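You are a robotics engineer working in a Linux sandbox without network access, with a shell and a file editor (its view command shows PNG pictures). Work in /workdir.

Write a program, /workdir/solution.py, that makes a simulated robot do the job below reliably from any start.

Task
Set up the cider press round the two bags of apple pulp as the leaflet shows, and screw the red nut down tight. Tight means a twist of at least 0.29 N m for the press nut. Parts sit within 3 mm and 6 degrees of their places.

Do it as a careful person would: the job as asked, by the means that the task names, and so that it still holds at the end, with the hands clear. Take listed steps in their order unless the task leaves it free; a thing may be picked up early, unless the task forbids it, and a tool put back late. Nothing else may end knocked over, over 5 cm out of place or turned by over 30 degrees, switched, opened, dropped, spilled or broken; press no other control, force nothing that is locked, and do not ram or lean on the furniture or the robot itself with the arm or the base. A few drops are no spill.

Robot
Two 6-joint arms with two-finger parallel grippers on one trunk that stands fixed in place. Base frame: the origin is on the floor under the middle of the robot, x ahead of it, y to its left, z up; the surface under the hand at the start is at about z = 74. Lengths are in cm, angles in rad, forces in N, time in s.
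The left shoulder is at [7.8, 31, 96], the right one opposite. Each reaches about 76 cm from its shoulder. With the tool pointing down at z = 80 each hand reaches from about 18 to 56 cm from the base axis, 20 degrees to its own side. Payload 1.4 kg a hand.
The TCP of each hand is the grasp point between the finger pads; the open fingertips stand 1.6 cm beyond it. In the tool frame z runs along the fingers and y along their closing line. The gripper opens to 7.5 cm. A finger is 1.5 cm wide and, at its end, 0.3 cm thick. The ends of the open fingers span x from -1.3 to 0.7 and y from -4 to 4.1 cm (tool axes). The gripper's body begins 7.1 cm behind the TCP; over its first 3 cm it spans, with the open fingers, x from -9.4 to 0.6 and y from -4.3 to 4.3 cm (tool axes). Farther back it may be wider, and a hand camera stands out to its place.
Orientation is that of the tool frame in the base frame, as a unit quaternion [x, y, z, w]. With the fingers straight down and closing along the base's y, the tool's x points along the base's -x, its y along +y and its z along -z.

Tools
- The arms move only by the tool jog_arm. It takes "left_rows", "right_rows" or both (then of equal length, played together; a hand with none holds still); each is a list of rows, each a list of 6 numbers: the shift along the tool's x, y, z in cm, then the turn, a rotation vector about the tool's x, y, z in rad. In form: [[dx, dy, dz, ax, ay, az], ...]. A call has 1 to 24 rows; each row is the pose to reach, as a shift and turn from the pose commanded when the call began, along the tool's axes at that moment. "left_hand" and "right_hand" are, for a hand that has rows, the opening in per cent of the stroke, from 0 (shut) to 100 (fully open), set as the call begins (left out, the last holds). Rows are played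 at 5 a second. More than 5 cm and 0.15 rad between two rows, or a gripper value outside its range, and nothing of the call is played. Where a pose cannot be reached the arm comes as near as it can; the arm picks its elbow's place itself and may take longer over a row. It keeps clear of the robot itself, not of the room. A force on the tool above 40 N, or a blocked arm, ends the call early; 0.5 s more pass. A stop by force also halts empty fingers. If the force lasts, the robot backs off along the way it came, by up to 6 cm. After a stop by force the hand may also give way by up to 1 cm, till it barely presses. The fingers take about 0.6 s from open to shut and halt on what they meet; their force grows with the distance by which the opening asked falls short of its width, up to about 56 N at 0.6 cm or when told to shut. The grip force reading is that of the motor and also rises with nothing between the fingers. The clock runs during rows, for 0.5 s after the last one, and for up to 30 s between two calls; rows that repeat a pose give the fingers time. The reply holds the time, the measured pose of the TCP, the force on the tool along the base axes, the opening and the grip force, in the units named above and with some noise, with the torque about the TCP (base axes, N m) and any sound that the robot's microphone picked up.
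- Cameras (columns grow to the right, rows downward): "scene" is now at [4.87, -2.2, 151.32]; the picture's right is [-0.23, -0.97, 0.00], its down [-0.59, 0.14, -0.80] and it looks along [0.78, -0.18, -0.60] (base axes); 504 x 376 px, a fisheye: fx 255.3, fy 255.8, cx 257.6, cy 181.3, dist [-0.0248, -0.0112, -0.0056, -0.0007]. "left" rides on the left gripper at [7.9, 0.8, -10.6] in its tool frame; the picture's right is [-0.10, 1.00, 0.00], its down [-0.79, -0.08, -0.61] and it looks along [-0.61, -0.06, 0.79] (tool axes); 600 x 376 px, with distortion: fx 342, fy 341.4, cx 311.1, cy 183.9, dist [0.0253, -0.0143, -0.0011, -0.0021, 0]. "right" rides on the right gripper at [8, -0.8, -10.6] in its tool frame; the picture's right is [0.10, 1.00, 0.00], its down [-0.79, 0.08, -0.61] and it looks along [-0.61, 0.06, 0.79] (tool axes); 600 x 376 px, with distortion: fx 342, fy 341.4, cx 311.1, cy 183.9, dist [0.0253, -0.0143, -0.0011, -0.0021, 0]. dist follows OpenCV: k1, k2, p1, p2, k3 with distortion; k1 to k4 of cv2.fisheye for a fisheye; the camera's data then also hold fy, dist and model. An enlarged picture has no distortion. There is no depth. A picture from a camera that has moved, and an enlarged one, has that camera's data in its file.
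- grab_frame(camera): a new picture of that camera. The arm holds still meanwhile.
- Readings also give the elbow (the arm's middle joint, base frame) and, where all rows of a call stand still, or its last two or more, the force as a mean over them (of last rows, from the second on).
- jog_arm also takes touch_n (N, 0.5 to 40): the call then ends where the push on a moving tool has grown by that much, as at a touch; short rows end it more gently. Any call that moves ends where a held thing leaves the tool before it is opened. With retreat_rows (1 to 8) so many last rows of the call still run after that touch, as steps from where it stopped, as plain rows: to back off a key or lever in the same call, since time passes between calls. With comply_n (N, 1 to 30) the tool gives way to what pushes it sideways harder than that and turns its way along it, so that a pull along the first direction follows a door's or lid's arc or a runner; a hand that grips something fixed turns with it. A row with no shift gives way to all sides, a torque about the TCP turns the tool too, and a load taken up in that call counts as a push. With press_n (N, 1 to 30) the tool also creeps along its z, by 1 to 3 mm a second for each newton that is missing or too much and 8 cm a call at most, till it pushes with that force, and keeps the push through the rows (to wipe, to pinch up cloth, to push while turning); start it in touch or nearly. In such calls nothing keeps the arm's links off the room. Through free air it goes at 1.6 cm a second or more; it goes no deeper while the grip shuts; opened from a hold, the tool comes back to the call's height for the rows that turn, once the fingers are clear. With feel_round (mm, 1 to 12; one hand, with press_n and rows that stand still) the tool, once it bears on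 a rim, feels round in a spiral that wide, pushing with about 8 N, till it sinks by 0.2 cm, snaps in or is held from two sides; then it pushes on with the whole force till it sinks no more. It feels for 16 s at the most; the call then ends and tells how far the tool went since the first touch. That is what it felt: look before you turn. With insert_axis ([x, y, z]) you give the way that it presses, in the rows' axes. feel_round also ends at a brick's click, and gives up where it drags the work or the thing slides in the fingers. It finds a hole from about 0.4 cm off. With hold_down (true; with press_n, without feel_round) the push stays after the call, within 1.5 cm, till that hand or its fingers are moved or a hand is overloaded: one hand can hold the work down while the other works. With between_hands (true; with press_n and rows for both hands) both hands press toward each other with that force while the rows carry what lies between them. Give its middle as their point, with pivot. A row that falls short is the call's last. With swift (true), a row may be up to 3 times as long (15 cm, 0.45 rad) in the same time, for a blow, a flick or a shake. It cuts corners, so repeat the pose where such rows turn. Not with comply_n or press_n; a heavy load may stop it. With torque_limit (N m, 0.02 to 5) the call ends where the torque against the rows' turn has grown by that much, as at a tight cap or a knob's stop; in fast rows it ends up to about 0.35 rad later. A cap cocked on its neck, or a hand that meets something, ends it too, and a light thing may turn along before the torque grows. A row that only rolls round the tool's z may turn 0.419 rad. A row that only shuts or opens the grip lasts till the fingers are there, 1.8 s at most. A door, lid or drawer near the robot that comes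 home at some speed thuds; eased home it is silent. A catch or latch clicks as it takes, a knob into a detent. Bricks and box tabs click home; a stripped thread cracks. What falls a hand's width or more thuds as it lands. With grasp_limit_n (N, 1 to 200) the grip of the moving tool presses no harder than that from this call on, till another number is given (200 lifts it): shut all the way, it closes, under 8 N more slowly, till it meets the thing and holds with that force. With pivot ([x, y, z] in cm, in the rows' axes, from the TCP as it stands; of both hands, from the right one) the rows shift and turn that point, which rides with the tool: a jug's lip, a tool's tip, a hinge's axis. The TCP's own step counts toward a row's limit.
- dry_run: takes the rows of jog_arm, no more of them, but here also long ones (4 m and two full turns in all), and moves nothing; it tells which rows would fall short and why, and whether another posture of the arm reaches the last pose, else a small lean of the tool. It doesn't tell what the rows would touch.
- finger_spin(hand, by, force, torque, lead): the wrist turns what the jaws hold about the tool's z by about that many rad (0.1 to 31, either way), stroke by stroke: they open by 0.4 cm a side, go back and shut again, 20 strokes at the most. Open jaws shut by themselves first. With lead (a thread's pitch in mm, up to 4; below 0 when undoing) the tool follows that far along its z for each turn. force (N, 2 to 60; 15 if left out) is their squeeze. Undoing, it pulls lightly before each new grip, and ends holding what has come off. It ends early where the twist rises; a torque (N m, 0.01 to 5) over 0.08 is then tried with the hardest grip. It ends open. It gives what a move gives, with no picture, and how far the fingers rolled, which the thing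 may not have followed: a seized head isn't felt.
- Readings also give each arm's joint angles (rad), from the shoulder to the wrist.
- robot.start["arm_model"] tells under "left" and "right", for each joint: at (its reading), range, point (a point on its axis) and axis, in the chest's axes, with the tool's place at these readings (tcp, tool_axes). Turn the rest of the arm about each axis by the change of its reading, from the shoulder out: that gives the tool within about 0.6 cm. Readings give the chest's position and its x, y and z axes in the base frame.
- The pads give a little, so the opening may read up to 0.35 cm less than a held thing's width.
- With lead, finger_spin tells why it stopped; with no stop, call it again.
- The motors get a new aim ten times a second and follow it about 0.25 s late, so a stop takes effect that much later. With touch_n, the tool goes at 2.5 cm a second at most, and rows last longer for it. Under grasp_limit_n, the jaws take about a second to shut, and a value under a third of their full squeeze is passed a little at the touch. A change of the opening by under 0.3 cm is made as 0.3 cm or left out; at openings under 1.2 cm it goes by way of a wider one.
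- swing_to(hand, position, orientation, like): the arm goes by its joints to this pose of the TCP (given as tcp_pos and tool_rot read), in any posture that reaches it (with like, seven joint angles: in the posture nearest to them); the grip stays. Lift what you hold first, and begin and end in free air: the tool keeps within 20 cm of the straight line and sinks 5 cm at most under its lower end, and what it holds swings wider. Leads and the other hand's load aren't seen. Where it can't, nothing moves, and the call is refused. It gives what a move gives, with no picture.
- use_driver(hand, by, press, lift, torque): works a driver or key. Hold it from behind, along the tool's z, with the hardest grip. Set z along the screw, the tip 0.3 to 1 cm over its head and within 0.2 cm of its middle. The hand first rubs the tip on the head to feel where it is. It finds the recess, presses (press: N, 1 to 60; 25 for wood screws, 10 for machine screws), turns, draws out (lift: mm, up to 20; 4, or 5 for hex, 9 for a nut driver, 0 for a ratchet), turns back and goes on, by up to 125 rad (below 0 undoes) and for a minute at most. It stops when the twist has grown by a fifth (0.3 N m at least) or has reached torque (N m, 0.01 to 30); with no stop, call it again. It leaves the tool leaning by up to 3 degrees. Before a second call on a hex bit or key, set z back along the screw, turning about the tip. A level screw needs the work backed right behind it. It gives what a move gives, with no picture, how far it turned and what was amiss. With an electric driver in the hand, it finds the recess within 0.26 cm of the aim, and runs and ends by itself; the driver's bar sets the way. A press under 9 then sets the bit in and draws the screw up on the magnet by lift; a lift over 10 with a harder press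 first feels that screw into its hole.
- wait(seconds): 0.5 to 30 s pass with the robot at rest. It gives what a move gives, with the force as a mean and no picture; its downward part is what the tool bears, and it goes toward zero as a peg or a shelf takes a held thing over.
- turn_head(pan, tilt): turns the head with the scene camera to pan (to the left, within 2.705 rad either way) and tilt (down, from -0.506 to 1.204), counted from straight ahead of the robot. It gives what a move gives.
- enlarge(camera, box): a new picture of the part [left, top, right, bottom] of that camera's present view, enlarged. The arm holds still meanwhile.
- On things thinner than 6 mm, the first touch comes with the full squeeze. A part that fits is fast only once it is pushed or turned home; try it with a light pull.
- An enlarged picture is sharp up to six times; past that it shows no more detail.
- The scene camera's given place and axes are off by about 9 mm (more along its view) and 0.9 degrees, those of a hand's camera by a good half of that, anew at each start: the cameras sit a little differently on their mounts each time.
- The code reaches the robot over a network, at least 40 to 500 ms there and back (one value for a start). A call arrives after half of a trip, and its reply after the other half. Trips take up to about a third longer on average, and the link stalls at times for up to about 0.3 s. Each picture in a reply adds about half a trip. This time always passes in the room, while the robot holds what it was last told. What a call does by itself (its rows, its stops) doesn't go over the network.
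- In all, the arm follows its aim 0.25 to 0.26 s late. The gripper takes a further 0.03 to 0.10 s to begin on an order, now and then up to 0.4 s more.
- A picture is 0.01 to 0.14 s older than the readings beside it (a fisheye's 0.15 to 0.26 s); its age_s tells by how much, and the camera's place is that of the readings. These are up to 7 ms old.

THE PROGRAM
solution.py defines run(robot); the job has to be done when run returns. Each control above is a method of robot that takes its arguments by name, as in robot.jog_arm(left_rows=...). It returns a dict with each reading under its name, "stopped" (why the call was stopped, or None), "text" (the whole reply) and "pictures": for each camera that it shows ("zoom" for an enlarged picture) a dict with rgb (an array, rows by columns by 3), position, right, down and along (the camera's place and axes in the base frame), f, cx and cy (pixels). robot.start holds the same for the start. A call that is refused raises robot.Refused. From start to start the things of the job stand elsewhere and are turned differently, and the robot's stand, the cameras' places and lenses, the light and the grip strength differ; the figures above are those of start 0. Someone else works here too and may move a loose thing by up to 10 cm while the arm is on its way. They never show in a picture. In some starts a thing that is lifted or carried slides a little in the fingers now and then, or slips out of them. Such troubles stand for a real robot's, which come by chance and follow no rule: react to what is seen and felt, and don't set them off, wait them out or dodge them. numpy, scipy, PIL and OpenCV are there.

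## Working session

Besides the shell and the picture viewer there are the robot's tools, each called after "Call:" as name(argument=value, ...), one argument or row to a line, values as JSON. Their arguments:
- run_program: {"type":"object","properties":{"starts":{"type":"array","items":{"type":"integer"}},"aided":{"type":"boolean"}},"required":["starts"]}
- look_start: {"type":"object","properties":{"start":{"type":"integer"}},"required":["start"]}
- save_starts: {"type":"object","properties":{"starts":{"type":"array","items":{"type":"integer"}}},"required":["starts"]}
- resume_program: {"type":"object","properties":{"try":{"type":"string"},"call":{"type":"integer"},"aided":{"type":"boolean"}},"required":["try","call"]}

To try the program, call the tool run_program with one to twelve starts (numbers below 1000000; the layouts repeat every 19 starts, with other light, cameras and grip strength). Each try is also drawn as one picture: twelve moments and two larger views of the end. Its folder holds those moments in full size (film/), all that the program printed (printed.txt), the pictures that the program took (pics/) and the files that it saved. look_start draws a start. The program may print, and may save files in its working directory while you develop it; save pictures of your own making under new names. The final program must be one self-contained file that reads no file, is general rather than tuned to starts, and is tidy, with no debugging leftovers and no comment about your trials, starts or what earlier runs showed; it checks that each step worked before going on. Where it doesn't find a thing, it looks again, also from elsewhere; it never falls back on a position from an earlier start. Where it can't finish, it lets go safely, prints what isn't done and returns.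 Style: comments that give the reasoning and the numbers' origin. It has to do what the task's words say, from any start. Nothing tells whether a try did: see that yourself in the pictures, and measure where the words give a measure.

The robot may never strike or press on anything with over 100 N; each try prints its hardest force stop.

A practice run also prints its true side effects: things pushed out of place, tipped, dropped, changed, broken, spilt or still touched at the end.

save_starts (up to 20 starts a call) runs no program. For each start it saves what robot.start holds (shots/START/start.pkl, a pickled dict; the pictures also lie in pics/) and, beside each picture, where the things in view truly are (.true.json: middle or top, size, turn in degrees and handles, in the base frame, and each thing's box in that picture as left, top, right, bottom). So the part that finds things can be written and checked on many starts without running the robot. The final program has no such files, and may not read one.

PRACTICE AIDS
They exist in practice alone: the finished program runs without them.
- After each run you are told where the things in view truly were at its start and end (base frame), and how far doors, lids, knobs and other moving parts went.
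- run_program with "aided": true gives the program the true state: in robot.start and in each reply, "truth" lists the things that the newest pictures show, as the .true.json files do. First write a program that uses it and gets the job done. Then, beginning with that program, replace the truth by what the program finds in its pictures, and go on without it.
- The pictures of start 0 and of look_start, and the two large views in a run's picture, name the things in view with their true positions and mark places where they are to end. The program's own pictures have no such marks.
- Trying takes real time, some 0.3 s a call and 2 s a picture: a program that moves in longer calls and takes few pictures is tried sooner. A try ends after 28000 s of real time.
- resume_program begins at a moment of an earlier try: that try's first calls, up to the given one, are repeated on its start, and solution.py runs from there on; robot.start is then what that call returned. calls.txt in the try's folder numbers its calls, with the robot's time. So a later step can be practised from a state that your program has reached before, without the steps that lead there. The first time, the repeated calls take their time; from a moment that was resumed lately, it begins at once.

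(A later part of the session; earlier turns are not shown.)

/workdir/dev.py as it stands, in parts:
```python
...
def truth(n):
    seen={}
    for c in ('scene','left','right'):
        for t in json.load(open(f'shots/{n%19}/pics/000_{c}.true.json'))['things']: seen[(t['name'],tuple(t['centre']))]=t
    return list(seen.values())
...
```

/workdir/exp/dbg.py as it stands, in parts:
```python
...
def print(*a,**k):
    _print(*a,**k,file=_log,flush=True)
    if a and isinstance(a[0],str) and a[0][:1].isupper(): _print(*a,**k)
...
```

Call:
run_program(
  starts=[122,123,126,127,128,130,131,119],
  aided=true,
)

```text
start 122: the program ran to its end; ended at 3362 s after 1575 calls; force stops 0; side effects: none; picture: runs/041_start122/film.png
truly, at the start (base frame, cm): press pan middle [39.7, -0.9, 83.8], turned -90.0 degrees; oak stave middle [24.8, 30.4, 78.9], turned 176.0 degrees; oak stave middle [40.8, 31.0, 78.9], turned 72.0 degrees; oak stave middle [41.9, 41.4, 78.9], turned 8.0 degrees; oak stave middle [34.4, 28.5, 78.9], turned 107.0 degrees; oak stave middle [46.5, 25.2, 78.9], turned -88.0 degrees; oak stave middle [25.2, 20.4, 78.9], turned -91.0 degrees; oak stave middle [31.2, 20.2, 78.9], turned -91.0 degrees; oak stave middle [37.2, 20.1, 78.9], turned -91.0 degrees; oak stave middle [43.2, 19.9, 78.9], turned -91.0 degrees; oak stave middle [62.2, 13.1, 78.5], turned -37.0 degrees; basket hoop middle [44.3, -32.5, 75.3], turned -90.0 degrees; pulp bag middle [51.1, 37.4, 77.6], turned -82.0 degrees; half board middle [31.6, -35.2, 76.1], turned -90.0 degrees; press block middle [24.5, -21.0, 75.9], turned 0.0 degrees; pulp bag middle [28.1, 37.6, 77.6], turned 36.0 degrees
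truly, at the end (base frame, cm): press pan middle [39.7, -0.9, 83.8], turned -90.0 degrees; oak stave middle [32.7, -0.8, 81.8], turned 90.0 degrees; oak stave middle [37.6, 5.8, 81.8], turned 18.0 degrees; oak stave middle [41.9, -7.6, 81.8], turned 18.0 degrees; oak stave middle [34.1, 3.4, 81.8], turned -126.0 degrees; oak stave middle [42.0, 5.9, 81.8], turned -18.0 degrees; oak stave middle [34.0, -5.1, 81.8], turned -54.0 degrees; basket hoop middle [39.8, -0.9, 85.7], turned 161.0 degrees; half board middle [43.2, -0.8, 85.5], turned -90.0 degrees; press block middle [39.7, -3.6, 86.9], turned -90.0 degrees; half board middle [36.1, -0.8, 85.5], turned 90.0 degrees; press block middle [39.8, 1.9, 86.9], turned 91.0 degrees; cross block middle [39.6, -0.8, 89.5], turned 90.0 degrees; thrust washer middle [39.8, -0.8, 91.1], turned -100.0 degrees; press nut middle [39.7, -0.9, 93.0], turned 45.0 degrees; oven tray middle [37.5, 29.6, 75.0], turned -91.0 degrees
Trouble: the stave isn't where it was seen
Trouble: the stave isn't where it was seen
Trouble: the stave isn't where it was seen
Trouble: the stave isn't where it was seen
The press is set up and the nut is tight.
Off: ba0.14 ba0.20 ho0.10 ha0.11 bl0.10 ha0.12 bl0.10 dr0.14 wa0.14
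End calls 1575 real 4884 cpu 809

start 123: the simulator could not run this start; take another

start 126: the program ran to its end; ended at 2187 s after 1286 calls; force stops 0; side effects: none; picture: runs/041_start126/film.png
truly, at the start (base frame, cm): press pan middle [36.4, -11.0, 83.8], turned -90.0 degrees; oak stave middle [22.4, 15.4, 78.9], turned 105.0 degrees; oak stave middle [39.8, 16.8, 78.9], turned -78.0 degrees; oak stave middle [28.2, 18.9, 78.9], turned 67.0 degrees; oak stave middle [39.6, 33.2, 78.9], turned 176.0 degrees; oak stave middle [54.6, 1.2, 78.5], turned 49.0 degrees; oak stave middle [40.5, 11.9, 78.9], turned -85.0 degrees; oak stave middle [31.5, 11.0, 78.9], turned -90.0 degrees; oak stave middle [37.5, 11.0, 78.9], turned -90.0 degrees; oak stave middle [43.5, 11.0, 78.9], turned -90.0 degrees; oak stave middle [44.8, 14.9, 78.9], turned 173.0 degrees; basket hoop middle [44.3, -42.5, 75.3], turned -90.0 degrees; pulp bag middle [49.1, 28.5, 77.6], turned -144.0 degrees; half board middle [31.6, -45.2, 76.1], turned -90.0 degrees; press block middle [24.5, -31.0, 75.9], turned 0.0 degrees; pulp bag middle [26.9, 27.8, 77.6], turned 16.0 degrees
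truly, at the end (base frame, cm): press pan middle [36.4, -11.0, 83.8], turned -90.0 degrees; oak stave middle [30.6, -6.9, 81.8], turned 54.0 degrees; oak stave middle [42.2, -6.8, 81.8], turned 127.0 degrees; oak stave middle [38.7, -17.7, 81.8], turned 19.0 degrees; oak stave middle [34.3, -17.8, 81.8], turned 163.0 degrees; oak stave middle [43.5, -10.9, 81.8], turned -90.0 degrees; oak stave middle [42.3, -15.1, 81.8], turned -126.0 degrees; oak stave middle [30.8, -15.3, 81.8], turned -54.0 degrees; oak stave middle [29.3, -11.1, 81.8], turned 90.0 degrees; basket hoop middle [36.5, -11.1, 85.7], turned 21.0 degrees; pulp bag middle [33.2, -11.0, 80.5], turned 92.0 degrees; half board middle [32.9, -11.0, 85.5], turned 91.0 degrees; press block middle [36.4, -8.3, 86.9], turned -90.0 degrees; pulp bag middle [39.9, -11.0, 80.5], turned -90.0 degrees; half board middle [40.0, -10.9, 85.5], turned -89.0 degrees; press block middle [36.5, -13.8, 86.9], turned 92.0 degrees
The press is set up and the nut is tight.
Off: ba0.10 ba0.20 ho0.14 ha0.04 bl0.10 ha0.12
End calls 1286 real 3444 cpu 375

start 127: the program ran to its end; ended at 1579 s after 904 calls; force stops 0; side effects: none; picture: runs/041_start127/film.png
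truly, at the start (base frame, cm): press pan middle [51.7, -15.6, 83.8], turned -94.0 degrees; oak stave middle [44.2, 18.3, 78.9], turned -123.0 degrees; oak stave middle [48.6, 17.1, 78.9], turned -55.0 degrees; oak stave middle [51.9, 14.8, 78.9], turned -90.0 degrees; oak stave middle [37.4, 19.1, 78.9], turned -83.0 degrees; oak stave middle [76.8, 1.7, 78.5], turned 57.0 degrees; oak stave middle [39.9, 7.8, 78.9], turned -90.0 degrees; oak stave middle [45.9, 7.8, 78.9], turned -90.0 degrees; oak stave middle [49.7, 7.2, 78.9], turned 106.0 degrees; oak stave middle [57.9, 7.8, 78.9], turned -90.0 degrees; oak stave middle [61.5, 8.7, 78.9], turned 69.0 degrees; basket hoop middle [59.3, -47.5, 75.3], turned -90.0 degrees; pulp bag middle [59.4, 24.8, 77.6], turned 0.0 degrees; half board middle [46.6, -50.2, 76.1], turned -90.0 degrees; press block middle [39.5, -36.0, 75.9], turned 0.0 degrees; pulp bag middle [44.4, 24.7, 77.6], turned 0.0 degrees
truly, at the end (base frame, cm): press pan middle [45.0, -15.2, 83.8], turned -95.0 degrees; oak stave middle [51.0, -11.5, 81.8], turned 121.0 degrees; oak stave middle [47.7, -8.6, 81.8], turned -23.0 degrees; oak stave middle [50.4, -19.8, 81.8], turned -131.0 degrees; oak stave middle [43.4, -8.3, 81.8], turned 13.0 degrees; oak stave middle [80.9, -1.4, 74.6], turned 53.0 degrees; oak stave middle [52.1, -15.7, 81.8], turned -95.0 degrees; oak stave middle [39.6, -10.6, 81.8], turned -130.0 degrees; oak stave middle [46.6, -22.1, 81.8], turned 13.0 degrees; oak stave middle [42.2, -21.7, 81.8], turned 157.0 degrees; oak stave middle [38.9, -18.8, 81.8], turned -58.0 degrees; basket hoop middle [59.3, -47.5, 75.3], turned -90.0 degrees; pulp bag middle [48.4, -15.4, 80.6], turned -95.0 degrees; half board middle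 [46.6, -50.2, 76.1], turned -90.0 degrees; press block middle [39.5, -36.0, 75.9], turned 0.0 degrees; pulp bag middle [41.7, -14.8, 80.6], turned 85.0 degrees
Trouble: the fingers didn't close on the stave
Trouble: the fingers didn't close on the stave
Trouble: no hand can bring a stave to its place
Trouble: no hand can bring a stave to its place
Trouble: no hand can bring a stave to its place
Giving up: no hand can bring a stave to its place
Not done: 1 x stave not in place; 1 x hoop not in place; 2 x half board not in place; 2 x block not in place; 1 x drilled block not in place; 1 x washer not in place; 1 x nut not in place; the nut isn't tight
Off: ba0.10 ba0.14
End calls 904 real 2537 cpu 602

start 128: the program ran to its end; ended at 2694 s after 1520 calls; force stops 0; side effects: none; picture: runs/041_start128/film.png
truly, at the start (base frame, cm): press pan middle [39.0, 1.0, 83.8], turned -90.0 degrees; oak stave middle [40.6, 36.5, 78.9], turned -72.0 degrees; oak stave middle [25.7, 33.9, 78.9], turned 140.0 degrees; oak stave middle [32.1, 33.6, 78.9], turned 0.0 degrees; oak stave middle [38.1, 32.3, 78.9], turned -8.0 degrees; oak stave middle [49.5, 28.0, 78.9], turned -90.0 degrees; oak stave middle [25.5, 21.0, 78.9], turned -90.0 degrees; oak stave middle [40.0, 22.6, 78.9], turned 91.0 degrees; oak stave middle [35.8, 14.7, 78.5], turned 137.0 degrees; oak stave middle [43.5, 21.0, 78.9], turned -90.0 degrees; oak stave middle [55.2, 12.0, 78.5], turned -170.0 degrees; basket hoop middle [44.3, -30.5, 75.3], turned -87.0 degrees; pulp bag middle [49.4, 38.1, 77.6], turned -61.0 degrees; half board middle [31.8, -33.9, 76.1], turned -87.0 degrees; press block middle [23.9, -20.1, 75.9], turned 3.0 degrees; pulp bag middle [29.9,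 39.6, 77.6], turned 4.0 degrees
truly, at the end (base frame, cm): press pan middle [39.0, 1.0, 83.8], turned -90.0 degrees; oak stave middle [41.2, 7.7, 81.8], turned 162.0 degrees; oak stave middle [36.8, 7.7, 81.8], turned -162.0 degrees; oak stave middle [36.9, -5.8, 81.8], turned -18.0 degrees; oak stave middle [41.2, -5.7, 81.8], turned -162.0 degrees; oak stave middle [33.3, 5.2, 81.8], turned -126.0 degrees; oak stave middle [33.3, -3.1, 81.8], turned 126.0 degrees; oak stave middle [32.0, 1.0, 81.8], turned -90.0 degrees; basket hoop middle [39.0, 1.0, 85.7], turned -96.0 degrees; pulp bag middle [42.4, 0.9, 80.5], turned -90.0 degrees; half board middle [42.5, 1.0, 85.5], turned -90.0 degrees; press block middle [39.0, -1.8, 86.9], turned -89.0 degrees; half board middle [35.4, 1.1, 85.5], turned 90.0 degrees; press block middle [39.0, 3.8, 86.9], turned 90.0 degrees; cross block middle [38.9, 1.0, 89.5], turned 90.0 degrees; thrust washer middle [38.9, 1.1, 91.1], turned -35.0 degrees
The press is set up and the nut is tight.
Off: ba0.10 ba0.14 ho0.00 ha0.04 bl0.00 ha0.12 bl0.00 dr0.10
End calls 1520 real 4047 cpu 469

start 130: the program ran to its end; ended at 2808 s after 1596 calls; force stops 0; side effects: none; picture: runs/041_start130/film.png
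truly, at the start (base frame, cm): press pan middle [40.6, 4.8, 83.8], turned -87.0 degrees; oak stave middle [23.2, 35.6, 78.9], turned 37.0 degrees; oak stave middle [29.0, 51.1, 78.5], turned -11.0 degrees; oak stave middle [36.7, 48.1, 78.9], turned -179.0 degrees; oak stave middle [38.2, 37.9, 78.9], turned 175.0 degrees; oak stave middle [49.5, 33.0, 78.9], turned -90.0 degrees; oak stave middle [25.5, 26.0, 78.9], turned -90.0 degrees; oak stave middle [31.5, 26.0, 78.9], turned -90.0 degrees; oak stave middle [37.5, 26.0, 78.9], turned -90.0 degrees; oak stave middle [35.9, 20.2, 78.5], turned 150.0 degrees; oak stave middle [52.7, 26.1, 78.9], turned -89.0 degrees; basket hoop middle [44.6, -27.2, 75.3], turned -87.0 degrees; pulp bag middle [50.9, 43.3, 77.6], turned -96.0 degrees; half board middle [32.0, -30.5, 76.1], turned -87.0 degrees; press block middle [24.3, -16.6, 75.9], turned 3.0 degrees; pulp bag middle [30.0, 43.0, 77.6], turned 0.0 degrees
truly, at the end (base frame, cm): press pan middle [40.6, 4.8, 83.8], turned -87.0 degrees; oak stave middle [43.1, -1.8, 81.8], turned -159.0 degrees; oak stave middle [42.4, 11.6, 81.8], turned -15.0 degrees; oak stave middle [35.1, 0.3, 81.8], turned 129.0 degrees; oak stave middle [34.6, 8.7, 81.8], turned -123.0 degrees; oak stave middle [38.0, 11.4, 81.8], turned -159.0 degrees; oak stave middle [33.5, 4.4, 81.8], turned -87.0 degrees; basket hoop middle [40.6, 4.8, 85.7], turned -153.0 degrees; half board middle [37.0, 4.6, 85.5], turned 93.0 degrees; press block middle [40.5, 7.6, 86.9], turned 93.0 degrees; half board middle [44.1, 5.0, 85.5], turned -87.0 degrees; press block middle [40.9, 2.0, 86.9], turned 93.0 degrees; cross block middle [40.5, 4.9, 89.5], turned 93.0 degrees; thrust washer middle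 [40.6, 4.8, 91.1], turned -94.0 degrees; press nut middle [40.6, 4.8, 93.0], turned -8.0 degrees; oven tray middle [37.5, 35.5, 75.0], turned -90.0 degrees
Trouble: the bag isn't where it was seen
The press is set up and the nut is tight.
Off: ba0.12 ba0.10 ho0.00 ha0.07 ha0.04 bl0.05 bl0.15 dr0.14 wa0.00
End calls 1596 real 4267 cpu 566

start 131: the program ran to its end; ended at 2791 s after 1449 calls; force stops 0; side effects: none; picture: runs/041_start131/film.png
truly, at the start (base frame, cm): press pan middle [40.3, -2.2, 83.8], turned -94.0 degrees; oak stave middle [45.8, 30.2, 78.9], turned -19.0 degrees; oak stave middle [35.8, 23.5, 78.9], turned -91.0 degrees; oak stave middle [44.7, 25.8, 78.9], turned -126.0 degrees; oak stave middle [36.6, 33.6, 78.9], turned 38.0 degrees; oak stave middle [53.8, 23.3, 78.9], turned -91.0 degrees; oak stave middle [29.7, 16.6, 78.9], turned -91.0 degrees; oak stave middle [35.7, 16.5, 78.9], turned -91.0 degrees; oak stave middle [43.9, 15.6, 78.9], turned 97.0 degrees; oak stave middle [47.7, 16.4, 78.9], turned -91.0 degrees; oak stave middle [65.0, 11.1, 78.5], turned 13.0 degrees; basket hoop middle [49.6, -36.4, 75.3], turned -92.0 degrees; pulp bag middle [51.9, 36.1, 77.6], turned 171.0 degrees; half board middle [36.9, -38.7, 76.1], turned -92.0 degrees; press block middle [30.2, -24.3, 75.9], turned -2.0 degrees; pulp bag middle [28.5, 34.7, 77.6], turned 73.0 degrees
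truly, at the end (base frame, cm): press pan middle [40.3, -2.2, 83.8], turned -94.0 degrees; oak stave middle [34.9, 2.3, 81.8], turned -130.0 degrees; oak stave middle [38.6, 4.7, 81.8], turned -166.0 degrees; oak stave middle [43.0, 4.4, 81.8], turned -22.0 degrees; oak stave middle [34.3, -5.9, 81.8], turned -58.0 degrees; oak stave middle [45.8, -6.8, 81.8], turned -130.0 degrees; oak stave middle [42.0, -9.1, 81.8], turned 14.0 degrees; oak stave middle [33.2, -1.7, 81.8], turned -94.0 degrees; basket hoop middle [40.5, -2.1, 85.7], turned -24.0 degrees; half board middle [36.6, -1.9, 85.5], turned 86.0 degrees; press block middle [40.5, 0.6, 86.9], turned -94.0 degrees; half board middle [43.8, -2.4, 85.5], turned -94.0 degrees; press block middle [40.0, -4.9, 86.9], turned -94.0 degrees; cross block middle [40.3, -2.3, 89.5], turned 86.0 degrees; thrust washer middle [40.2, -2.2, 91.1], turned -48.0 degrees; press nut middle [40.3, -2.2, 93.0], turned 43.0 degrees
The press is set up and the nut is tight.
Off: ba0.06 ba0.11 ho0.22 ha0.06 ha0.18 bl0.01 bl0.14 dr0.10
End calls 1449 real 3975 cpu 404

start 119: the program ran to its end; ended at 3255 s after 1847 calls; force stops 0; side effects: none; picture: runs/041_start119/film.png
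truly, at the start (base frame, cm): press pan middle [57.0, -8.4, 83.8], turned 88.0 degrees; oak stave middle [38.6, 19.8, 78.9], turned -98.0 degrees; oak stave middle [42.5, 15.9, 78.9], turned 67.0 degrees; oak stave middle [52.0, 23.0, 78.9], turned 3.0 degrees; oak stave middle [46.9, 35.9, 78.5], turned 177.0 degrees; oak stave middle [67.6, 15.1, 78.9], turned 73.0 degrees; oak stave middle [40.5, 11.0, 78.9], turned -90.0 degrees; oak stave middle [46.5, 11.0, 78.9], turned -90.0 degrees; oak stave middle [52.5, 11.0, 78.9], turned -90.0 degrees; oak stave middle [49.9, 13.8, 78.9], turned 93.0 degrees; oak stave middle [64.5, 11.0, 78.9], turned -90.0 degrees; basket hoop middle [59.3, -42.5, 75.3], turned -90.0 degrees; pulp bag middle [61.8, 27.6, 77.6], turned -53.0 degrees; half board middle [46.6, -45.2, 76.1], turned -90.0 degrees; press block middle [39.5, -31.0, 75.9], turned 0.0 degrees; pulp bag middle [45.0, 28.0, 77.6], turned 0.0 degrees
truly, at the end (base frame, cm): press pan middle [46.0, -9.6, 83.8], turned 84.0 degrees; oak stave middle [47.4, -16.5, 81.8], turned -168.0 degrees; oak stave middle [39.9, -13.1, 81.8], turned -60.0 degrees; oak stave middle [39.0, -8.8, 81.8], turned 84.0 degrees; oak stave middle [48.9, -3.1, 81.8], turned -24.0 degrees; oak stave middle [40.7, -4.8, 81.8], turned -132.0 degrees; basket hoop middle [46.1, -9.5, 85.7], turned -106.0 degrees; half board middle [49.5, -9.9, 85.5], turned -96.0 degrees; press block middle [45.6, -12.3, 86.9], turned -96.0 degrees; half board middle [42.4, -9.2, 85.5], turned 84.0 degrees; press block middle [46.3, -6.8, 86.9], turned 84.0 degrees; cross block middle [46.0, -9.6, 89.5], turned 84.0 degrees; thrust washer middle [46.0, -9.6, 91.1], turned 13.0 degrees; press nut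 middle [46.0, -9.6, 93.0], turned 34.0 degrees; oven tray middle [52.5, -38.5, 74.8], turned -90.0 degrees
Trouble: the left arm fell short
Trouble: the things round the hand aren't where they were seen
The press is set up and the nut is tight.
Off: ba0.05 ba0.24 ho0.14 ha0.07 bl0.14 ha0.08 bl0.02
End calls 1847 real 5005 cpu 928
```

```bash
cd /workdir; d=runs/041_start127; n=$(grep -n "Trouble" $d/log.txt | head -1 | cut -d: -f1); tail -n +$((n-8)) $d/log.txt | grep -v " lag " | cut -c1-210 | head -50; python3 - <<'EOF'
import json
last=None
for l in open('runs/041_start127/truth.txt'):
    c,T=json.loads(l)
    for t in T:
        if t['name']=='oak stave' and t['centre'][0]>72 :
            s=(t['centre'],t['yaw'],t['tilt'])
            if s!=last: print(c,*s)
            last=s
EOF
```

```text
   lower -> 0.09 (end -0.10 entry 1.57) [-0.08  0.01 -0.09  0.7   0.64 -0.3 ] [0.3 0.3 3.8]
  L95 c826 t1362 r 0.93 0.80 hand [ 0.02  0.02  0.04 -0.05  0.04 -0.01] stave [-0.01 -0.03  0.08  0.22  0.21  0.21] [0.14 0.07 0.06]
   rests [ 0.01  0.03  0.08 -0.22 -0.21  0.21]
  placed stave 0.03 cm 0.4 deg
== state 826 fill stave real 1981 cpu 294
plan stave left 29.9 9.9 True [77.49  1.9  78.46] -> None False
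  L96 c833 t1400 l 1.00 1.00 hand [-0.11  0.03  0.05 -0.04 -0.13 -0.  ] stave [ 0.11  0.29 -0.02 -0.01 -0.01 -3.77] [0.14 0.25 0.11]
  L97 c836 t1404 l 0.94 0.94 hand [-0.13 -0.1   0.04  0.02 -0.07 -0.05] stave [ 0.21  0.08 -0.04 -0.01 -0.03 -2.77] [0.11 0.21 0.09]
Trouble: the fingers didn't close on the stave
== recover 842
  L98 c853 survey 20 things 8s pan [ 45.73 -15.02] -94.5 weak []
plan stave left 29.6 9.6 True [77.46  1.88 78.46] -> None False
  L99 c858 t1466 l 1.00 1.00 hand [-0.05  0.01  0.04 -0.02 -0.05 -0.02] stave [ 0.03  0.26  0.   -0.01 -0.01 -3.3 ] [0.14 0.24 0.11]
  L100 c861 t1470 l 0.93 0.93 hand [-0.1  -0.15  0.03  0.04 -0.04 -0.07] stave [ 0.26  0.07 -0.01 -0.01 -0.05 -1.94] [0.11 0.21 0.09]
Trouble: the fingers didn't close on the stave
== recover 868
  L101 c879 survey 20 things 171s pan [ 45.73 -15.02] -94.5 weak []
Trouble: no hand can bring a stave to its place
== recover 879
  L102 c887 survey 20 things 3s pan [ 45.73 -15.02] -94.5 weak []
Trouble: no hand can bring a stave to its place
== recover 887
  L103 c895 survey 20 things 3s pan [ 45.73 -15.02] -94.5 weak []
Trouble: no hand can bring a stave to its place
Giving up: no hand can bring a stave to its place
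Not done: 1 x stave not in place; 1 x hoop not in place; 2 x half board not in place; 2 x block not in place; 1 x drilled block not in place; 1 x washer not in place; 1 x nut not in place; the nut isn't tight
  L104 c904 survey 20 things 4s pan [ 45.73 -15.02] -94.6 weak []
true (0, 0, 'bag') [-0.1   0.    0.02] 0 0.0
true (0, 1, 'bag') [ 0.11 -0.08  0.02] 0 0.0
true (1, 0, 'stave') [-0.12 -0.    0.  ] 0 0.0
true (1, 1, 'stave') [-0.08 -0.07  0.  ] 0 0.0
true (1, 2, 'stave') [-0.09  0.01  0.  ] 0 0.0
true (1, 3, 'stave') [-0.01 -0.04  0.  ] 0 0.0
true (1, 4, 'stave') [-0.07 -0.03  0.  ] 0 1.0
true (2, 4, 'stave') [-0.07 -0.03  0.  ] 0 1.4210854715202004e-14
true (2, 3, 'stave') [-0.01 -0.04  0.  ] 0 0.0
true (2, 2, 'stave') [ 0.04 -0.04  0.  ] 0 0.0
true (2, 1, 'stave') [ 0.06 -0.04  0.  ] 0 1.0
Off: ba0.10 ba0.14
End calls 904 real 2537 cpu 602
1 [76.8, 1.7, 78.5] 57.0 0
839 [77.0, 1.5, 78.5] 56.0 3
841 [76.8, 1.7, 78.5] 56.0 0
865 [80.9, -1.4, 74.6] 53.0 90
```

```bash
cd /workdir && d=runs/041_start122; grep -v " lag " $d/log.txt | grep -B4 -A4 "Trouble" | cut -c1-210 | head -70; echo; d=runs/041_start119; grep -v " lag " $d/log.txt | grep -B5 -A3 "Trouble" | cut -c1-250 | head -40
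```

```text
== state 400 fill stave real 1316 cpu 218
plan stave right 4.5 4.5 False [34.59 29.41 78.86] -> [45.89 -4.21 81.8 ] True
  L51 c407 t864 r 0.85 0.79 hand [ 0.08 -0.1   0.04  0.12  0.04  0.  ] stave [-0.06 -0.02  0.01  0.01 -0.01  0.69] [0.3  0.15 0.1 ]
  L52 c409 t868 r 0.30 0.85 hand [ 0.03 -0.03  0.07  0.06  0.02 -0.01] stave [-0.03  0.    0.02 -0.    0.03 -0.01] [0.29 0.17 0.07]
Trouble: the stave isn't where it was seen
== recover 409
  L53 c422 survey 20 things 6s pan [40.1  -0.07] -89.6 weak []
plan stave right 5.6 5.6 False [40.96 31.89 78.86] -> [45.89 -4.21 81.8 ] True
  L54 c428 t915 r 0.67 0.72 hand [-0.01 -0.01  0.02  0.04 -0.05 -0.  ] stave [-0.   -0.01 -0.05  0.01 -0.01 -0.03] [0.33 0.16 0.11]
  L55 c430 t919 r 0.00 0.88 hand [-0.04 -0.03 -0.02  0.04 -0.03 -0.05] stave [-0.   -0.01 -0.    0.   -0.   -0.  ] [0.34 0.18 0.11]
Trouble: the stave isn't where it was seen
== recover 430
  L56 c443 survey 20 things 7s pan [40.1  -0.07] -89.6 weak []
plan stave right 7.8 7.8 False [34.59 29.41 78.86] -> [45.89 -4.21 81.8 ] True
  L57 c449 t967 r 0.80 0.79 hand [ 0.06 -0.02  0.03  0.03  0.04  0.04] stave [-0.03 -0.04  0.01  0.01 -0.02  0.59] [0.31 0.15 0.1 ]
  L58 c451 t970 r 0.15 0.87 hand [ 0.02 -0.07  0.03  0.05  0.06 -0.01] stave [-0.09  0.01  0.05 -0.    0.02  0.03] [0.3  0.17 0.07]
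Trouble: the stave isn't where it was seen
== recover 451
  L59 c463 survey 20 things 135s pan [40.1  -0.07] -89.7 weak []
  L60 c466 t1024 l 0.00 0.81 hand [-0.01  0.01 -0.09  0.   -0.04  0.  ]
   choose stave 2 [35.04 29.81 78.78] tilt 7 -> [34.49 29.31 79.1 ] tilt 0
  L61 c466 t1024 l 0.92 0.80 hand [ 0.01  0.   -0.04 -0.03  0.01 -0.01] stave [ 0.03 -0.    0.04  0.13  0.27 -2.53] [0.07 0.15 0.23]
plan stave right 9.7 9.7 False [40.97 31.91 78.86] -> [45.89 -4.22 81.8 ] True
  L62 c473 t1050 r 0.77 0.65 hand [-0.04  0.07 -0.06 -0.04 -0.    0.03] stave [ 0.01  0.06 -0.01  0.01 -0.01 -0.55] [0.33 0.15 0.11]
  L63 c476 t1055 r 0.00 0.78 hand [ 0.05  0.09 -0.07 -0.05 -0.   -0.05] stave [0. 0. 0. 0. 0. 0.] [0.34 0.17 0.11]
Trouble: the stave isn't where it was seen
== recover 476
  L64 c489 survey 20 things 141s pan [40.1  -0.07] -89.6 weak [('stave', array([41., 32., 79.]), np.float64(0.54))]
  L65 c492 t1112 l 0.00 0.73 hand [-0.01 -0.05  0.    0.03 -0.01 -0.01]
   choose stave 1 [41.08 32.01 78.92] tilt 3 -> [40.74 31.72 79.29] tilt 0

  L20 c127 t308 l 0.98 0.80 hand [-0.12  0.02 -0.03 -0.05 -0.07  0.1 ] bag [ 0.04 -0.01  0.01 -0.01  0.    0.02] [0.08 0.07 0.08]
   gripped 4.15 of 3.95 lean 24 [-0.04  0.    0.16  0.    0.12  0.  ]
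  L21 c143 t358 l 0.71 0.80 hand [-0.14 -0.05 -0.08  0.3  -0.52  0.15] bag [ 0.01 -0.34  0.2   0.79 -3.06 -3.51] [0.06 0.05 0.08]
  L22 c147 t362 l 0.69 0.79 hand [ 0.01  0.02 -0.06  0.1  -0.06  0.13] bag [ 0.07 -0.05  0.11  0.22 -1.7  -0.51] [0.05 0.04 0.06]
  !! call 149 jog_arm ['left hand out of reach, approached as far as the arm can: row 1 (row 1: joint 6 at its end (1 is at the shoulder); short by 0.3 cm and 0.017 rad)']
Trouble: the left arm fell short
== recover 149
  L23 c161 survey 20 things 4s pan [45.29 -9.39] 83.8 weak []
plan bag left 12.0 0.2 False [19.72 45.6  96.71] -> [36.85  2.67 77.25] False
--
plan bag left 11.2 3.2 False [61.06 27.74 77.66] -> [62.85  0.67 77.25] False
  L33 c261 t566 l 0.91 0.80 hand [-0.03  0.   -0.06  0.01 -0.1  -0.06] bag [0.03 0.16 0.04 0.07 0.06 1.01] [0.17 0.09 0.08]
  L34 c263 t569 l 0.72 0.85 hand [-0.03 -0.    0.    0.   -0.02 -0.03] bag [-0.06  0.01  0.02  0.03 -0.04  0.01] [0.16 0.08 0.06]
   gripped 4.79 of 4.85 lean 48 [-0.04  0.   -0.04  0.    0.08  0.  ]
  L35 c281 t598 l 0.89 0.18 hand [-0.04 -0.13 -0.1   0.   -0.01 -0.02] bag [-0.22  0.02 -0.06 -0.24  3.41 -1.19] [0.06 0.03 0.04]
Trouble: the things round the hand aren't where they were seen
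== recover 281
  L36 c293 survey 20 things 135s pan [45.29 -9.38] 83.8 weak []
  L37 c297 t651 r 0.00 0.90 hand [-0.05 -0.12 -0.02  0.15  0.14 -0.08]
```

```bash
cd /workdir && ls && wc -l src/*.py && ls runs | tail -20 && ls runs/041_start122 | head -100
```

```text
build.py
data
dev.py
exp
mont.py
pics
runs
shots
solution.py
src
start0
tab.py
   308 src/a_geom.py
   312 src/b_view.py
   259 src/c_parts.py
   409 src/d_survey.py
   311 src/e_arm.py
   348 src/f_plan.py
   295 src/g_bench.py
   328 src/h_work.py
   158 src/i_job.py
  2728 total
034_start97
034_start99
035_start113
035_start76
035_start96
036_start113
036_start76
037_start22
037_start76
038_start108
039_start108
040_start108
041_start119
041_start122
041_start123
041_start126
041_start127
041_start128
041_start130
041_start131
L001.jpg
L002.jpg
L003.jpg
L004.jpg
L005.jpg
L006.jpg
L007.jpg
L008.jpg
L009.jpg
L010.jpg
L011.jpg
L012.jpg
L013.jpg
L014.jpg
L015.jpg
L016.jpg
L017.jpg
L018.jpg
L019.jpg
L020.jpg
L021.jpg
L022.jpg
L023.jpg
L024.jpg
L025.jpg
L026.jpg
L027.jpg
L028.jpg
L029.jpg
L030.jpg
L031.jpg
L032.jpg
L033.jpg
L034.jpg
L035.jpg
L036.jpg
L037.jpg
L038.jpg
L039.jpg
L040.jpg
L041.jpg
L042.jpg
L043.jpg
L044.jpg
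L045.jpg
L046.jpg
L047.jpg
L048.jpg
L049.jpg
L050.jpg
L051.jpg
L052.jpg
L053.jpg
L054.jpg
L055.jpg
L056.jpg
L057.jpg
L058.jpg
L059.jpg
L060.jpg
L061.jpg
L062.jpg
L063.jpg
L064.jpg
L065.jpg
L066.jpg
L067.jpg
L068.jpg
L069.jpg
L070.jpg
L071.jpg
L072.jpg
L073.jpg
L074.jpg
L075.jpg
L076.jpg
L077.jpg
L078.jpg
L079.jpg
L080.jpg
L081.jpg
L082.jpg
L083.jpg
L084.jpg
L085.jpg
L086.jpg
L087.jpg
L088.jpg
L089.jpg
L090.jpg
L091.jpg
L092.jpg
L093.jpg
L094.jpg
L095.jpg
L096.jpg
L097.jpg
L098.jpg
L099.jpg
L100.jpg
```

```bash
cd /workdir && cat src/h_work.py
```

```text
# --------------------------------------------------------------------------
# Taking a part and setting it into a place
# --------------------------------------------------------------------------

NEARLY = 1.0    # a part that is no farther than this from its place is shifted there without being taken out


def approach(bench, thing, grips):
    """Brings the open fingers close before a thing, and finds it from there.

    Tells whether the grip is still about as good as planned, now that the thing's pose is better known.
    """
    arm, kind, grip = grips.arm, thing.kind, grips.only([0])
    planned = pick_costs(grip, thing, bench.obstacles())[0]

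    def target(back):
        return backed_off(thing.world @ grip.T[0], back, grip.askew)

    arm.intent = target(0)
    bench.travel(arm, arm.errors.joints_for(target(stand_off(kind))), min(grip.widths[0] + GAPE, STROKE))
    for back, extra in ((stand_off(kind), 0.3), (2.0, 0.08)):
        arm.move(target(back))
        arm.settle(target(back), 0.25)
        prior = np.c_[thing.doubt, spread((extra, extra, 0), (0, 0, 10 * extra), thing.world)]
        if bench.look(arm, bench.grab(arm), thing, prior)[0] < 0.55:
            bench.phantoms.append(thing.world)
            thing.quality = 0.0
            raise Trouble(f"the {kind.name} isn't where it was seen")
        thing.quality = 1.0
        if back > 2 and pick_costs(grip, thing, bench.obstacles())[0] > planned + 4:
            return False
    return True


def grasp(bench, thing, grips):
    """Closes the fingers on the thing that they have approached; returns its pose in the hand."""
    arm, grip, width = grips.arm, grips.T[0], grips.widths[0]
    bench.changed = True
    for back, within in ((0.5, 0.15), (0.0, 0.1)):
        target = backed_off(thing.world @ grip, back, grips.askew)
        arm.move(target, 0.5)
        arm.settle(target, within, tries=3)
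    hold = inv(arm.hand.T) @ thing.world
    arm.grip(0)
    if not -0.6 - 2 * grips.askew < arm.width - width < 0.6:
        thing.quality = 0.0
        arm.grip(min(width + GAPE, STROKE))
        withdraw(arm, stand_off(thing.kind), grips.askew)
        raise Trouble(f"the fingers didn't close on the {thing.kind.name}")
    # The pads square the part up and centre it; along their faces it stays as it was.
    return from_row(to_row(hold @ grip) * [1, 0, 1, 0, 1, 0]) @ inv(grip)


def pick(bench, thing, grips, lift=3.0):
    """Takes a thing and lifts it."""
    arm = grips.arm
    thing.T = grasp(bench, thing, grips)
    thing.parent, thing.doubt, arm.held, arm.source = arm.hand, None, thing, arm.hand.T
    arm.move(backed_off(arm.hand.T, lift, True) if grips.askew else raised(arm.hand.T, lift), 0.6)


def withdraw(arm, distance, askew=False):
    """Draws the open fingers back, slowly at first, as far as the joints allow."""
    way = np.array([backed_off(arm.hand.T, back, askew) for back in np.linspace(0, distance, 7)])
    room = arm.leeway(way, arm.width)
    way = way[np.cumprod(room >= min(room[0] - 0.01, 0)) > 0]
    arm.move(way[:3][-1], 0.4)
    if len(way) > 3:
        arm.move(way[-1])
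    arm.intent = None


def check_hold(bench, arm, askew=False):
    """Looks how the held thing lies in the fingers, and where the hand is."""
    thing, before = arm.held, arm.held.T
    loose = 3 if thing.kind in (BAG, HOOP) else 1
    usual = spread((0.15, 0.04 * loose, 0.15), (0.5 * loose, 1.2 * loose, 0.5 * loose), thing.T, PAD)
    views = bench.grab(arm, thing)
    share, rest = (0, 0) if askew else bench.look(
        arm, views, thing, usual if thing.doubt is None else np.c_[thing.doubt, 0.4 * usual])
    if share < 0.6:
        # It has turned or slid between the pads, by however much.
        turns = [np.zeros(3)] + [angle * axis for axis in np.eye(3) for angle in (-44, -33, -22, -11, 11, 22, 33, 44)]
        if askew:   # most likely the pads have squared it up, or half so
            axes = thing.kind.grips[:, :3, 1] @ thing.T[:3, :3].T
            square = np.degrees(np.cross(axes[axes[:, 1].argmax()], EY))
            turns += [share * square + angle * EY for share in (0.5, 1.05) for angle in (-14, 0, 14)]
        guesses = [shift(*PAD) @ turned(*turn) @ shift(*-PAD) @ thing.T for turn in turns]
        bench.choose(arm, views, thing, guesses, lambda T: spread((0.5, 0.15, 0.6), 4, T, PAD))
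        share, rest = bench.look(arm, views, thing, spread(0.15, 2, thing.T, PAD))
    if share < 0.6:
        thing.T, thing.quality = before, thing.quality - 0.5    # unseen twice, it is set down and sought anew
        raise Trouble(f"the {thing.kind.name} isn't in the fingers as it was")
    thing.quality = 1.0
    if rest < 0.55:
        raise Trouble("the things round the hand aren't where they were seen")


def foot_of(arm):
    """The middle of the held thing's underside, in the hand's frame."""
    points = apply(arm.held.T, arm.held.kind.points)
    heights = points @ arm.hand.T[2, :3]
    return points[heights < heights.min() + 0.5].mean(0)


def lower(arm, target, end, entry, wiggles=()):
    """Creeps down from free air until the hand is `end` over the target or is held up; returns its height.

    The arm is soft: 4.5 mm more lag than in free air is a push of a few newtons. Held up
    by that, it rubs the part in ever wider circles until it slips in (wiggles: each one's middle, its
    radius, and by how many degrees the part is twisted to and fro meanwhile).
    It steers only down to `entry`, from where the part is led.
    """
    foot, wiggles = foot_of(arm), list(wiggles)
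    miss = arm.miss(target, foot)
    start = height = aim = -miss[2]
    lag = 1.2       # as much as friction may swallow before the arm sets out
    while height > end and arm.force[2] < 20:
        if height - aim < lag + 0.45:
            step = 0.25 if min(start - height, height - end) < 0.9 else 0.5
            aim -= step
            path = shift(z=aim)[None]
        elif wiggles and height > end + 0.55:
            step, (middle, radius, twist) = np.inf, wiggles.pop(0)
            arm.trim[:2] += 0.5 * miss[:2]
            phases, pivot = np.outer(np.linspace(0, 2 * np.pi, 9), EZ), apply(target, foot[None])[0]
            circle = pose(rot(rad(twist) * np.sin(2 * phases)), pivot + middle + radius * rot(phases)[:, 0])
            path = shift(z=aim) @ np.r_[circle @ shift(*-pivot), [np.eye(4)]]
        else:
            break
        arm.follow(arm.errors.joints_for(path @ target), 0.4)
        miss = arm.miss(target, foot)
        moved, height = height + miss[2], -miss[2]
        print("     %.2f %.2f lag %.2f" % (aim, height, height - aim), miss[:2], arm.force, "w" * (step > 9))
        if moved > 0.5 * step:
            lag = height - aim
            arm.trim[:2] += 0.7 * miss[:2] * (height > entry)
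    return height


def seat(bench, arm, place):
    """Brings the held thing into a place, still holding it; returns the turn in which it will lie."""
    thing, costs = arm.held, put_costs(present_grip(arm), place, bench.obstacles())[:, 0]
    if not np.isfinite(costs.min()):
        raise Trouble(f"the {thing.kind.name} is held so that it can't be set down there")
    nearly = place.error(thing)[0] < NEARLY and not place.led
    goal = place.turns[gap(place.world @ place.turns, thing.world)[1].argmin() if nearly else costs.argmin()]

    def target(offset=(0, 0, 0)):
        return place.world @ shift(*offset) @ goal @ inv(thing.T)

    def aim_at(offset, speed, aside=0.0):
        arm.move(target(offset), speed)
        arm.settle(target(offset), 0.15, foot_of(arm))
        check_hold(bench, arm)
        sight = unit((thing.world - arm.camera.world)[:2, 3])
        bias = shift(*aside * sight * (-1 if sight @ outward[:2] < 0 else 1))
        arm.settle(bias @ target(offset), 0.04, foot_of(arm), 10)
        return bias

    first, hover = place.way_in
    # In doubt, it errs towards the side that the part comes from, so that a stave doesn't shove a bag.
    outward = place.world[:3, :3] @ (np.array(first) * [0.1, 0.1, 0])
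    arm.intent = target()
    if not nearly:
        bench.travel(arm, arm.errors.joints_for(target(first)))
        arm.settle(target(first), 0.2, foot_of(arm))
        check_hold(bench, arm)
        bench.changed = True
        # Trays and the table differ by 4 mm, so a part that is only set down is lowered until it is felt to stand.
        end = -0.7 if place.base is None else place.drop + (-0.1 if place.led else 0.25)
        entry = hover[2] - 0.4 if place.led else -np.inf
        # If it doesn't go in, it is tried a little nearer and farther, as the hand's camera judges that least well.
        for count, aside in enumerate((0, 0, 0.25, -0.25, 0.5, -0.5) if place.led else (0, 0.12, -0.12, 0.25)):
            wiggles = [(0, 0.4, 1.2 * count), (outward, 0.7, 1.2 * count)] * place.led
            height = lower(arm, aim_at(hover, 0.6, aside) @ target(), end, entry, wiggles)
            if height < place.drop + (0.45 if place.base else 0.8):
                break
        else:
            arm.move(target(hover))
            raise Trouble(f"the {thing.kind.name} doesn't go down into its place")
    if place.base and not place.led:
        aim_at((0, 0, place.drop), 0.4)
    return goal


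def let_go(bench, arm, thing, touching=True, askew=False):
    """Opens the fingers so far that they have as much room outside as they have to the thing."""
    if touching:    # the command is eased to where the hand is, or the arm would spring when the fingers open
        arm.follow([arm.q], 0.4)
    way = np.array([backed_off(arm.hand.T, distance, askew) for distance in (0, 0.75, 1.5, 3.0)])
    openings = np.minimum(arm.width + LET_GO + np.arange(0, 1.5, 0.2), STROKE)
    inside, outside = (np.array([clearance(arm, way, opening, bodies).min() for opening in openings])
                       for bodies in ([thing], bench.obstacles(thing)))
    if arm.held:
        thing.hang_on(None)
        thing.doubt, arm.held = spread(0.15, 1.5), None
    arm.grip(openings[np.argmax(np.minimum(inside, np.minimum.accumulate(outside)) - 0.1 * openings)])


def set_down(bench, arm):
    """Rids a hand of its load by feel alone: on a bare spot, or else where it was taken from."""
    thing, grip = arm.held, present_grip(arm)
    spot = resting_place(bench, thing, [grip])[2]
    T = spot.world @ spot.turns[put_costs(grip, spot, bench.obstacles())[:, 0].argmin()] @ grip.T[0] if spot else arm.source
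    try:
        bench.travel(arm, arm.errors.joints_for(raised(T, 3.5)))
    except (Trouble, bench.robot.Refused):
        # Then it has to go on whatever is under it; but never beside the table.
        if not np.array_equal(thing.world[:2, 3].clip(*bench.area), thing.world[:2, 3]):
            raise
    bench.changed, thing.quality = True, 0.0
    lower(arm, raised(arm.hand.T, TABLE - apply(thing.world, thing.kind.points)[:, 2].min()), -2.0, -np.inf)
    topples = bool(spot) and spot.topples
    let_go(bench, arm, thing, askew=topples)
    withdraw(arm, 5.0, topples)


def put(bench, arm, place):
    """Sets the held thing into a place, lets go, and looks where it has come to rest."""
    thing = arm.held
    goal = seat(bench, arm, place)
    let_go(bench, arm, thing, place.led or place.base is None, place.topples)
    thing.T, thing.parent, place.thing = place.T @ goal, place.base, thing
    withdraw(arm, stand_off(thing.kind), place.topples)
    if place.topples:
        thing.quality = 0.0     # it is sought anew
        return bench.survey()
    views = bench.grab(arm, thing)
    for prior in (spread((0.2, 0.2, 0.15), (1, 1, 2), thing.world), spread(0.7, 7)):
        if bench.look(arm, views, thing, prior)[0] > 0.6:
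            return
    thing.quality = 0.0
    raise Trouble(f"the {thing.kind.name} didn't stay where it was put")


# --------------------------------------------------------------------------
# Moving the pan, and screwing the nut down
# --------------------------------------------------------------------------

WITHIN_REACH = 47.5     # with the spindle farther out than this, the places behind it can't be reached
TIGHT = 0.45            # N m; the task asks for 0.29, and the reading is only good to about 0.1


def way_to_draw(bench):
    """How far the pan should be drawn towards the robot, without its rim passing the table's edge."""
    beyond = max((inv(arm.errors.base(arm.errors.state)) @ bench.pan.T)[0, 3] for arm in bench.arms) - WITHIN_REACH
    return min(beyond + 2.5, bench.pan.T[0, 3] - 10.5 - bench.area[0, 0]) if beyond > 0 else 0.0


def draw_pan_near(bench):
    """Slides the pan towards the robot by its rim; pulled by the spindle, it would tip."""
    pan = bench.pan
    goal = shift(-way_to_draw(bench)) @ pan.T
    options = []
    for arm in bench.arms:
        grips = all_grips(arm, PAN)
        site = (pan.T @ grips.T)[:, :2, 3] - pan.T[:2, 3]
        aside = np.abs(np.arctan2(site[:, 1], -site[:, 0]))     # pulled off its middle, it swings round
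        options.append(grips.plus(5 * aside + pick_costs(grips, pan, bench.obstacles())
                                  + pick_costs(grips, Node(goal, kind=PAN), bench.obstacles(pan))))
    grips = min(options, key=lambda grips: grips.cost)
    if not np.isfinite(grips.cost):
        raise Trouble("no hand can draw the pan near")
    if not approach(bench, pan, grips):
        return
    arm, hold = grips.arm, grasp(bench, pan, grips)
    target = shift(goal[0, 3] - pan.T[0, 3]) @ arm.hand.T
    arm.move(target, 0.5)
    # The arm gives by some 6 cm before the pan follows; at 9 cm, about 25 N, something is in the way.
    while arm.miss(target, PAD)[0] < -0.5 and arm.trim[0] > -9:
        arm.trim[:2] += arm.miss(target, PAD)[:2].clip((-2, -0.5), (2, 0.5))
        arm.follow([arm.errors.joints_for(target)], 0.4)
    arm.trim[:2] = 0
    moved = arm.hand.T @ hold
    pan.T = flat(*moved[:2, 3], TABLE, yaw_of(moved))
    let_go(bench, arm, pan)
    withdraw(arm, 5.0)
    bench.survey()


def best_stroke(bench, nut):
    """The grip on the nut that allows the longest turn clockwise, and that turn (rad)."""
    angles = rad(np.arange(0, 201, 10))
    turned_nut = nut.world @ pose(rot(-angles[:, None] * EZ))
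    options = []
    for arm in bench.arms:
        grips = all_grips(arm, NUT)
        grips = grips.plus(pick_costs(grips, nut, bench.obstacles()))
        if len(grips.T):
            T = turned_nut @ grips.T[:, None]
            free = arm.leeway(T, STROKE) > 0.07
            free &= arm.leeway(backed_off(T, stand_off(NUT)), STROKE) > 0.03
            arcs = angles[np.cumprod(free, axis=1).sum(1).clip(1) - 1]
            idle = np.abs(arm.q - arm.rest).max() < 0.1     # changing hands takes time
            costs = 0.3 * grips.costs - np.minimum(arcs, np.pi) + 0.5 * idle
            k = costs.argmin()
            options.append((costs[k], grips.only([k]), min(arcs[k], np.pi)))
    if not options or min(options, key=lambda option: option[0])[2] < 0.3:
        raise Trouble("no hand can turn the nut")
    return min(options, key=lambda option: option[0])[1:]


def turn_nut(bench, nut):
    """Gives the nut one stroke; returns by how much it turned (rad), and the twist at the end."""
    grips, arc = best_stroke(bench, nut)
    if not approach(bench, nut, grips):
        return 0.0, False
    grasp(bench, nut, grips)
    arm, hold = grips.arm, inv(grips.arm.hand.T) @ nut.world
    start, angle, before, twist = nut.world, 0.0, arm.moment[2], 0.0
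    for goal in np.linspace(0, arc, int(arc / 0.55) + 2)[1:]:
        # A light push makes the thread take, and lets the hand follow the nut down.
        sunk = (arm.hand.T @ hold)[2, 3] - start[2, 3] - 0.35
        path = shift(z=sunk) @ start @ pose(rot(-np.linspace(angle, goal, 5)[1:, None] * EZ)) @ inv(hold)
        arm.follow(arm.errors.joints_for(path), 1.0, torque_limit=TIGHT)
        angle, twist = goal, arm.moment[2] - before
        print("   turn %.2f" % goal, arm.miss(path[-1], hold[:3, 3]), arm.force, arm.moment, arm.reply["stopped"])
        if arm.reply["stopped"] or twist > 0.7:
            break
    now = arm.hand.T @ hold
    nut.place(shift(z=now[2, 3] - start[2, 3]) @ start @ flat(yaw=yaw_of(inv(start) @ now)))
    nut.doubt, stopped = spread((0.03, 0.03, 0.15), (0.3, 0.3, 4)), arm.reply["stopped"] or twist > 0.7
    let_go(bench, arm, nut)
    withdraw(arm, stand_off(NUT))
    return -wrap(yaw_of(inv(start) @ now) + np.pi / 2) + np.pi / 2, bool(stopped)
```

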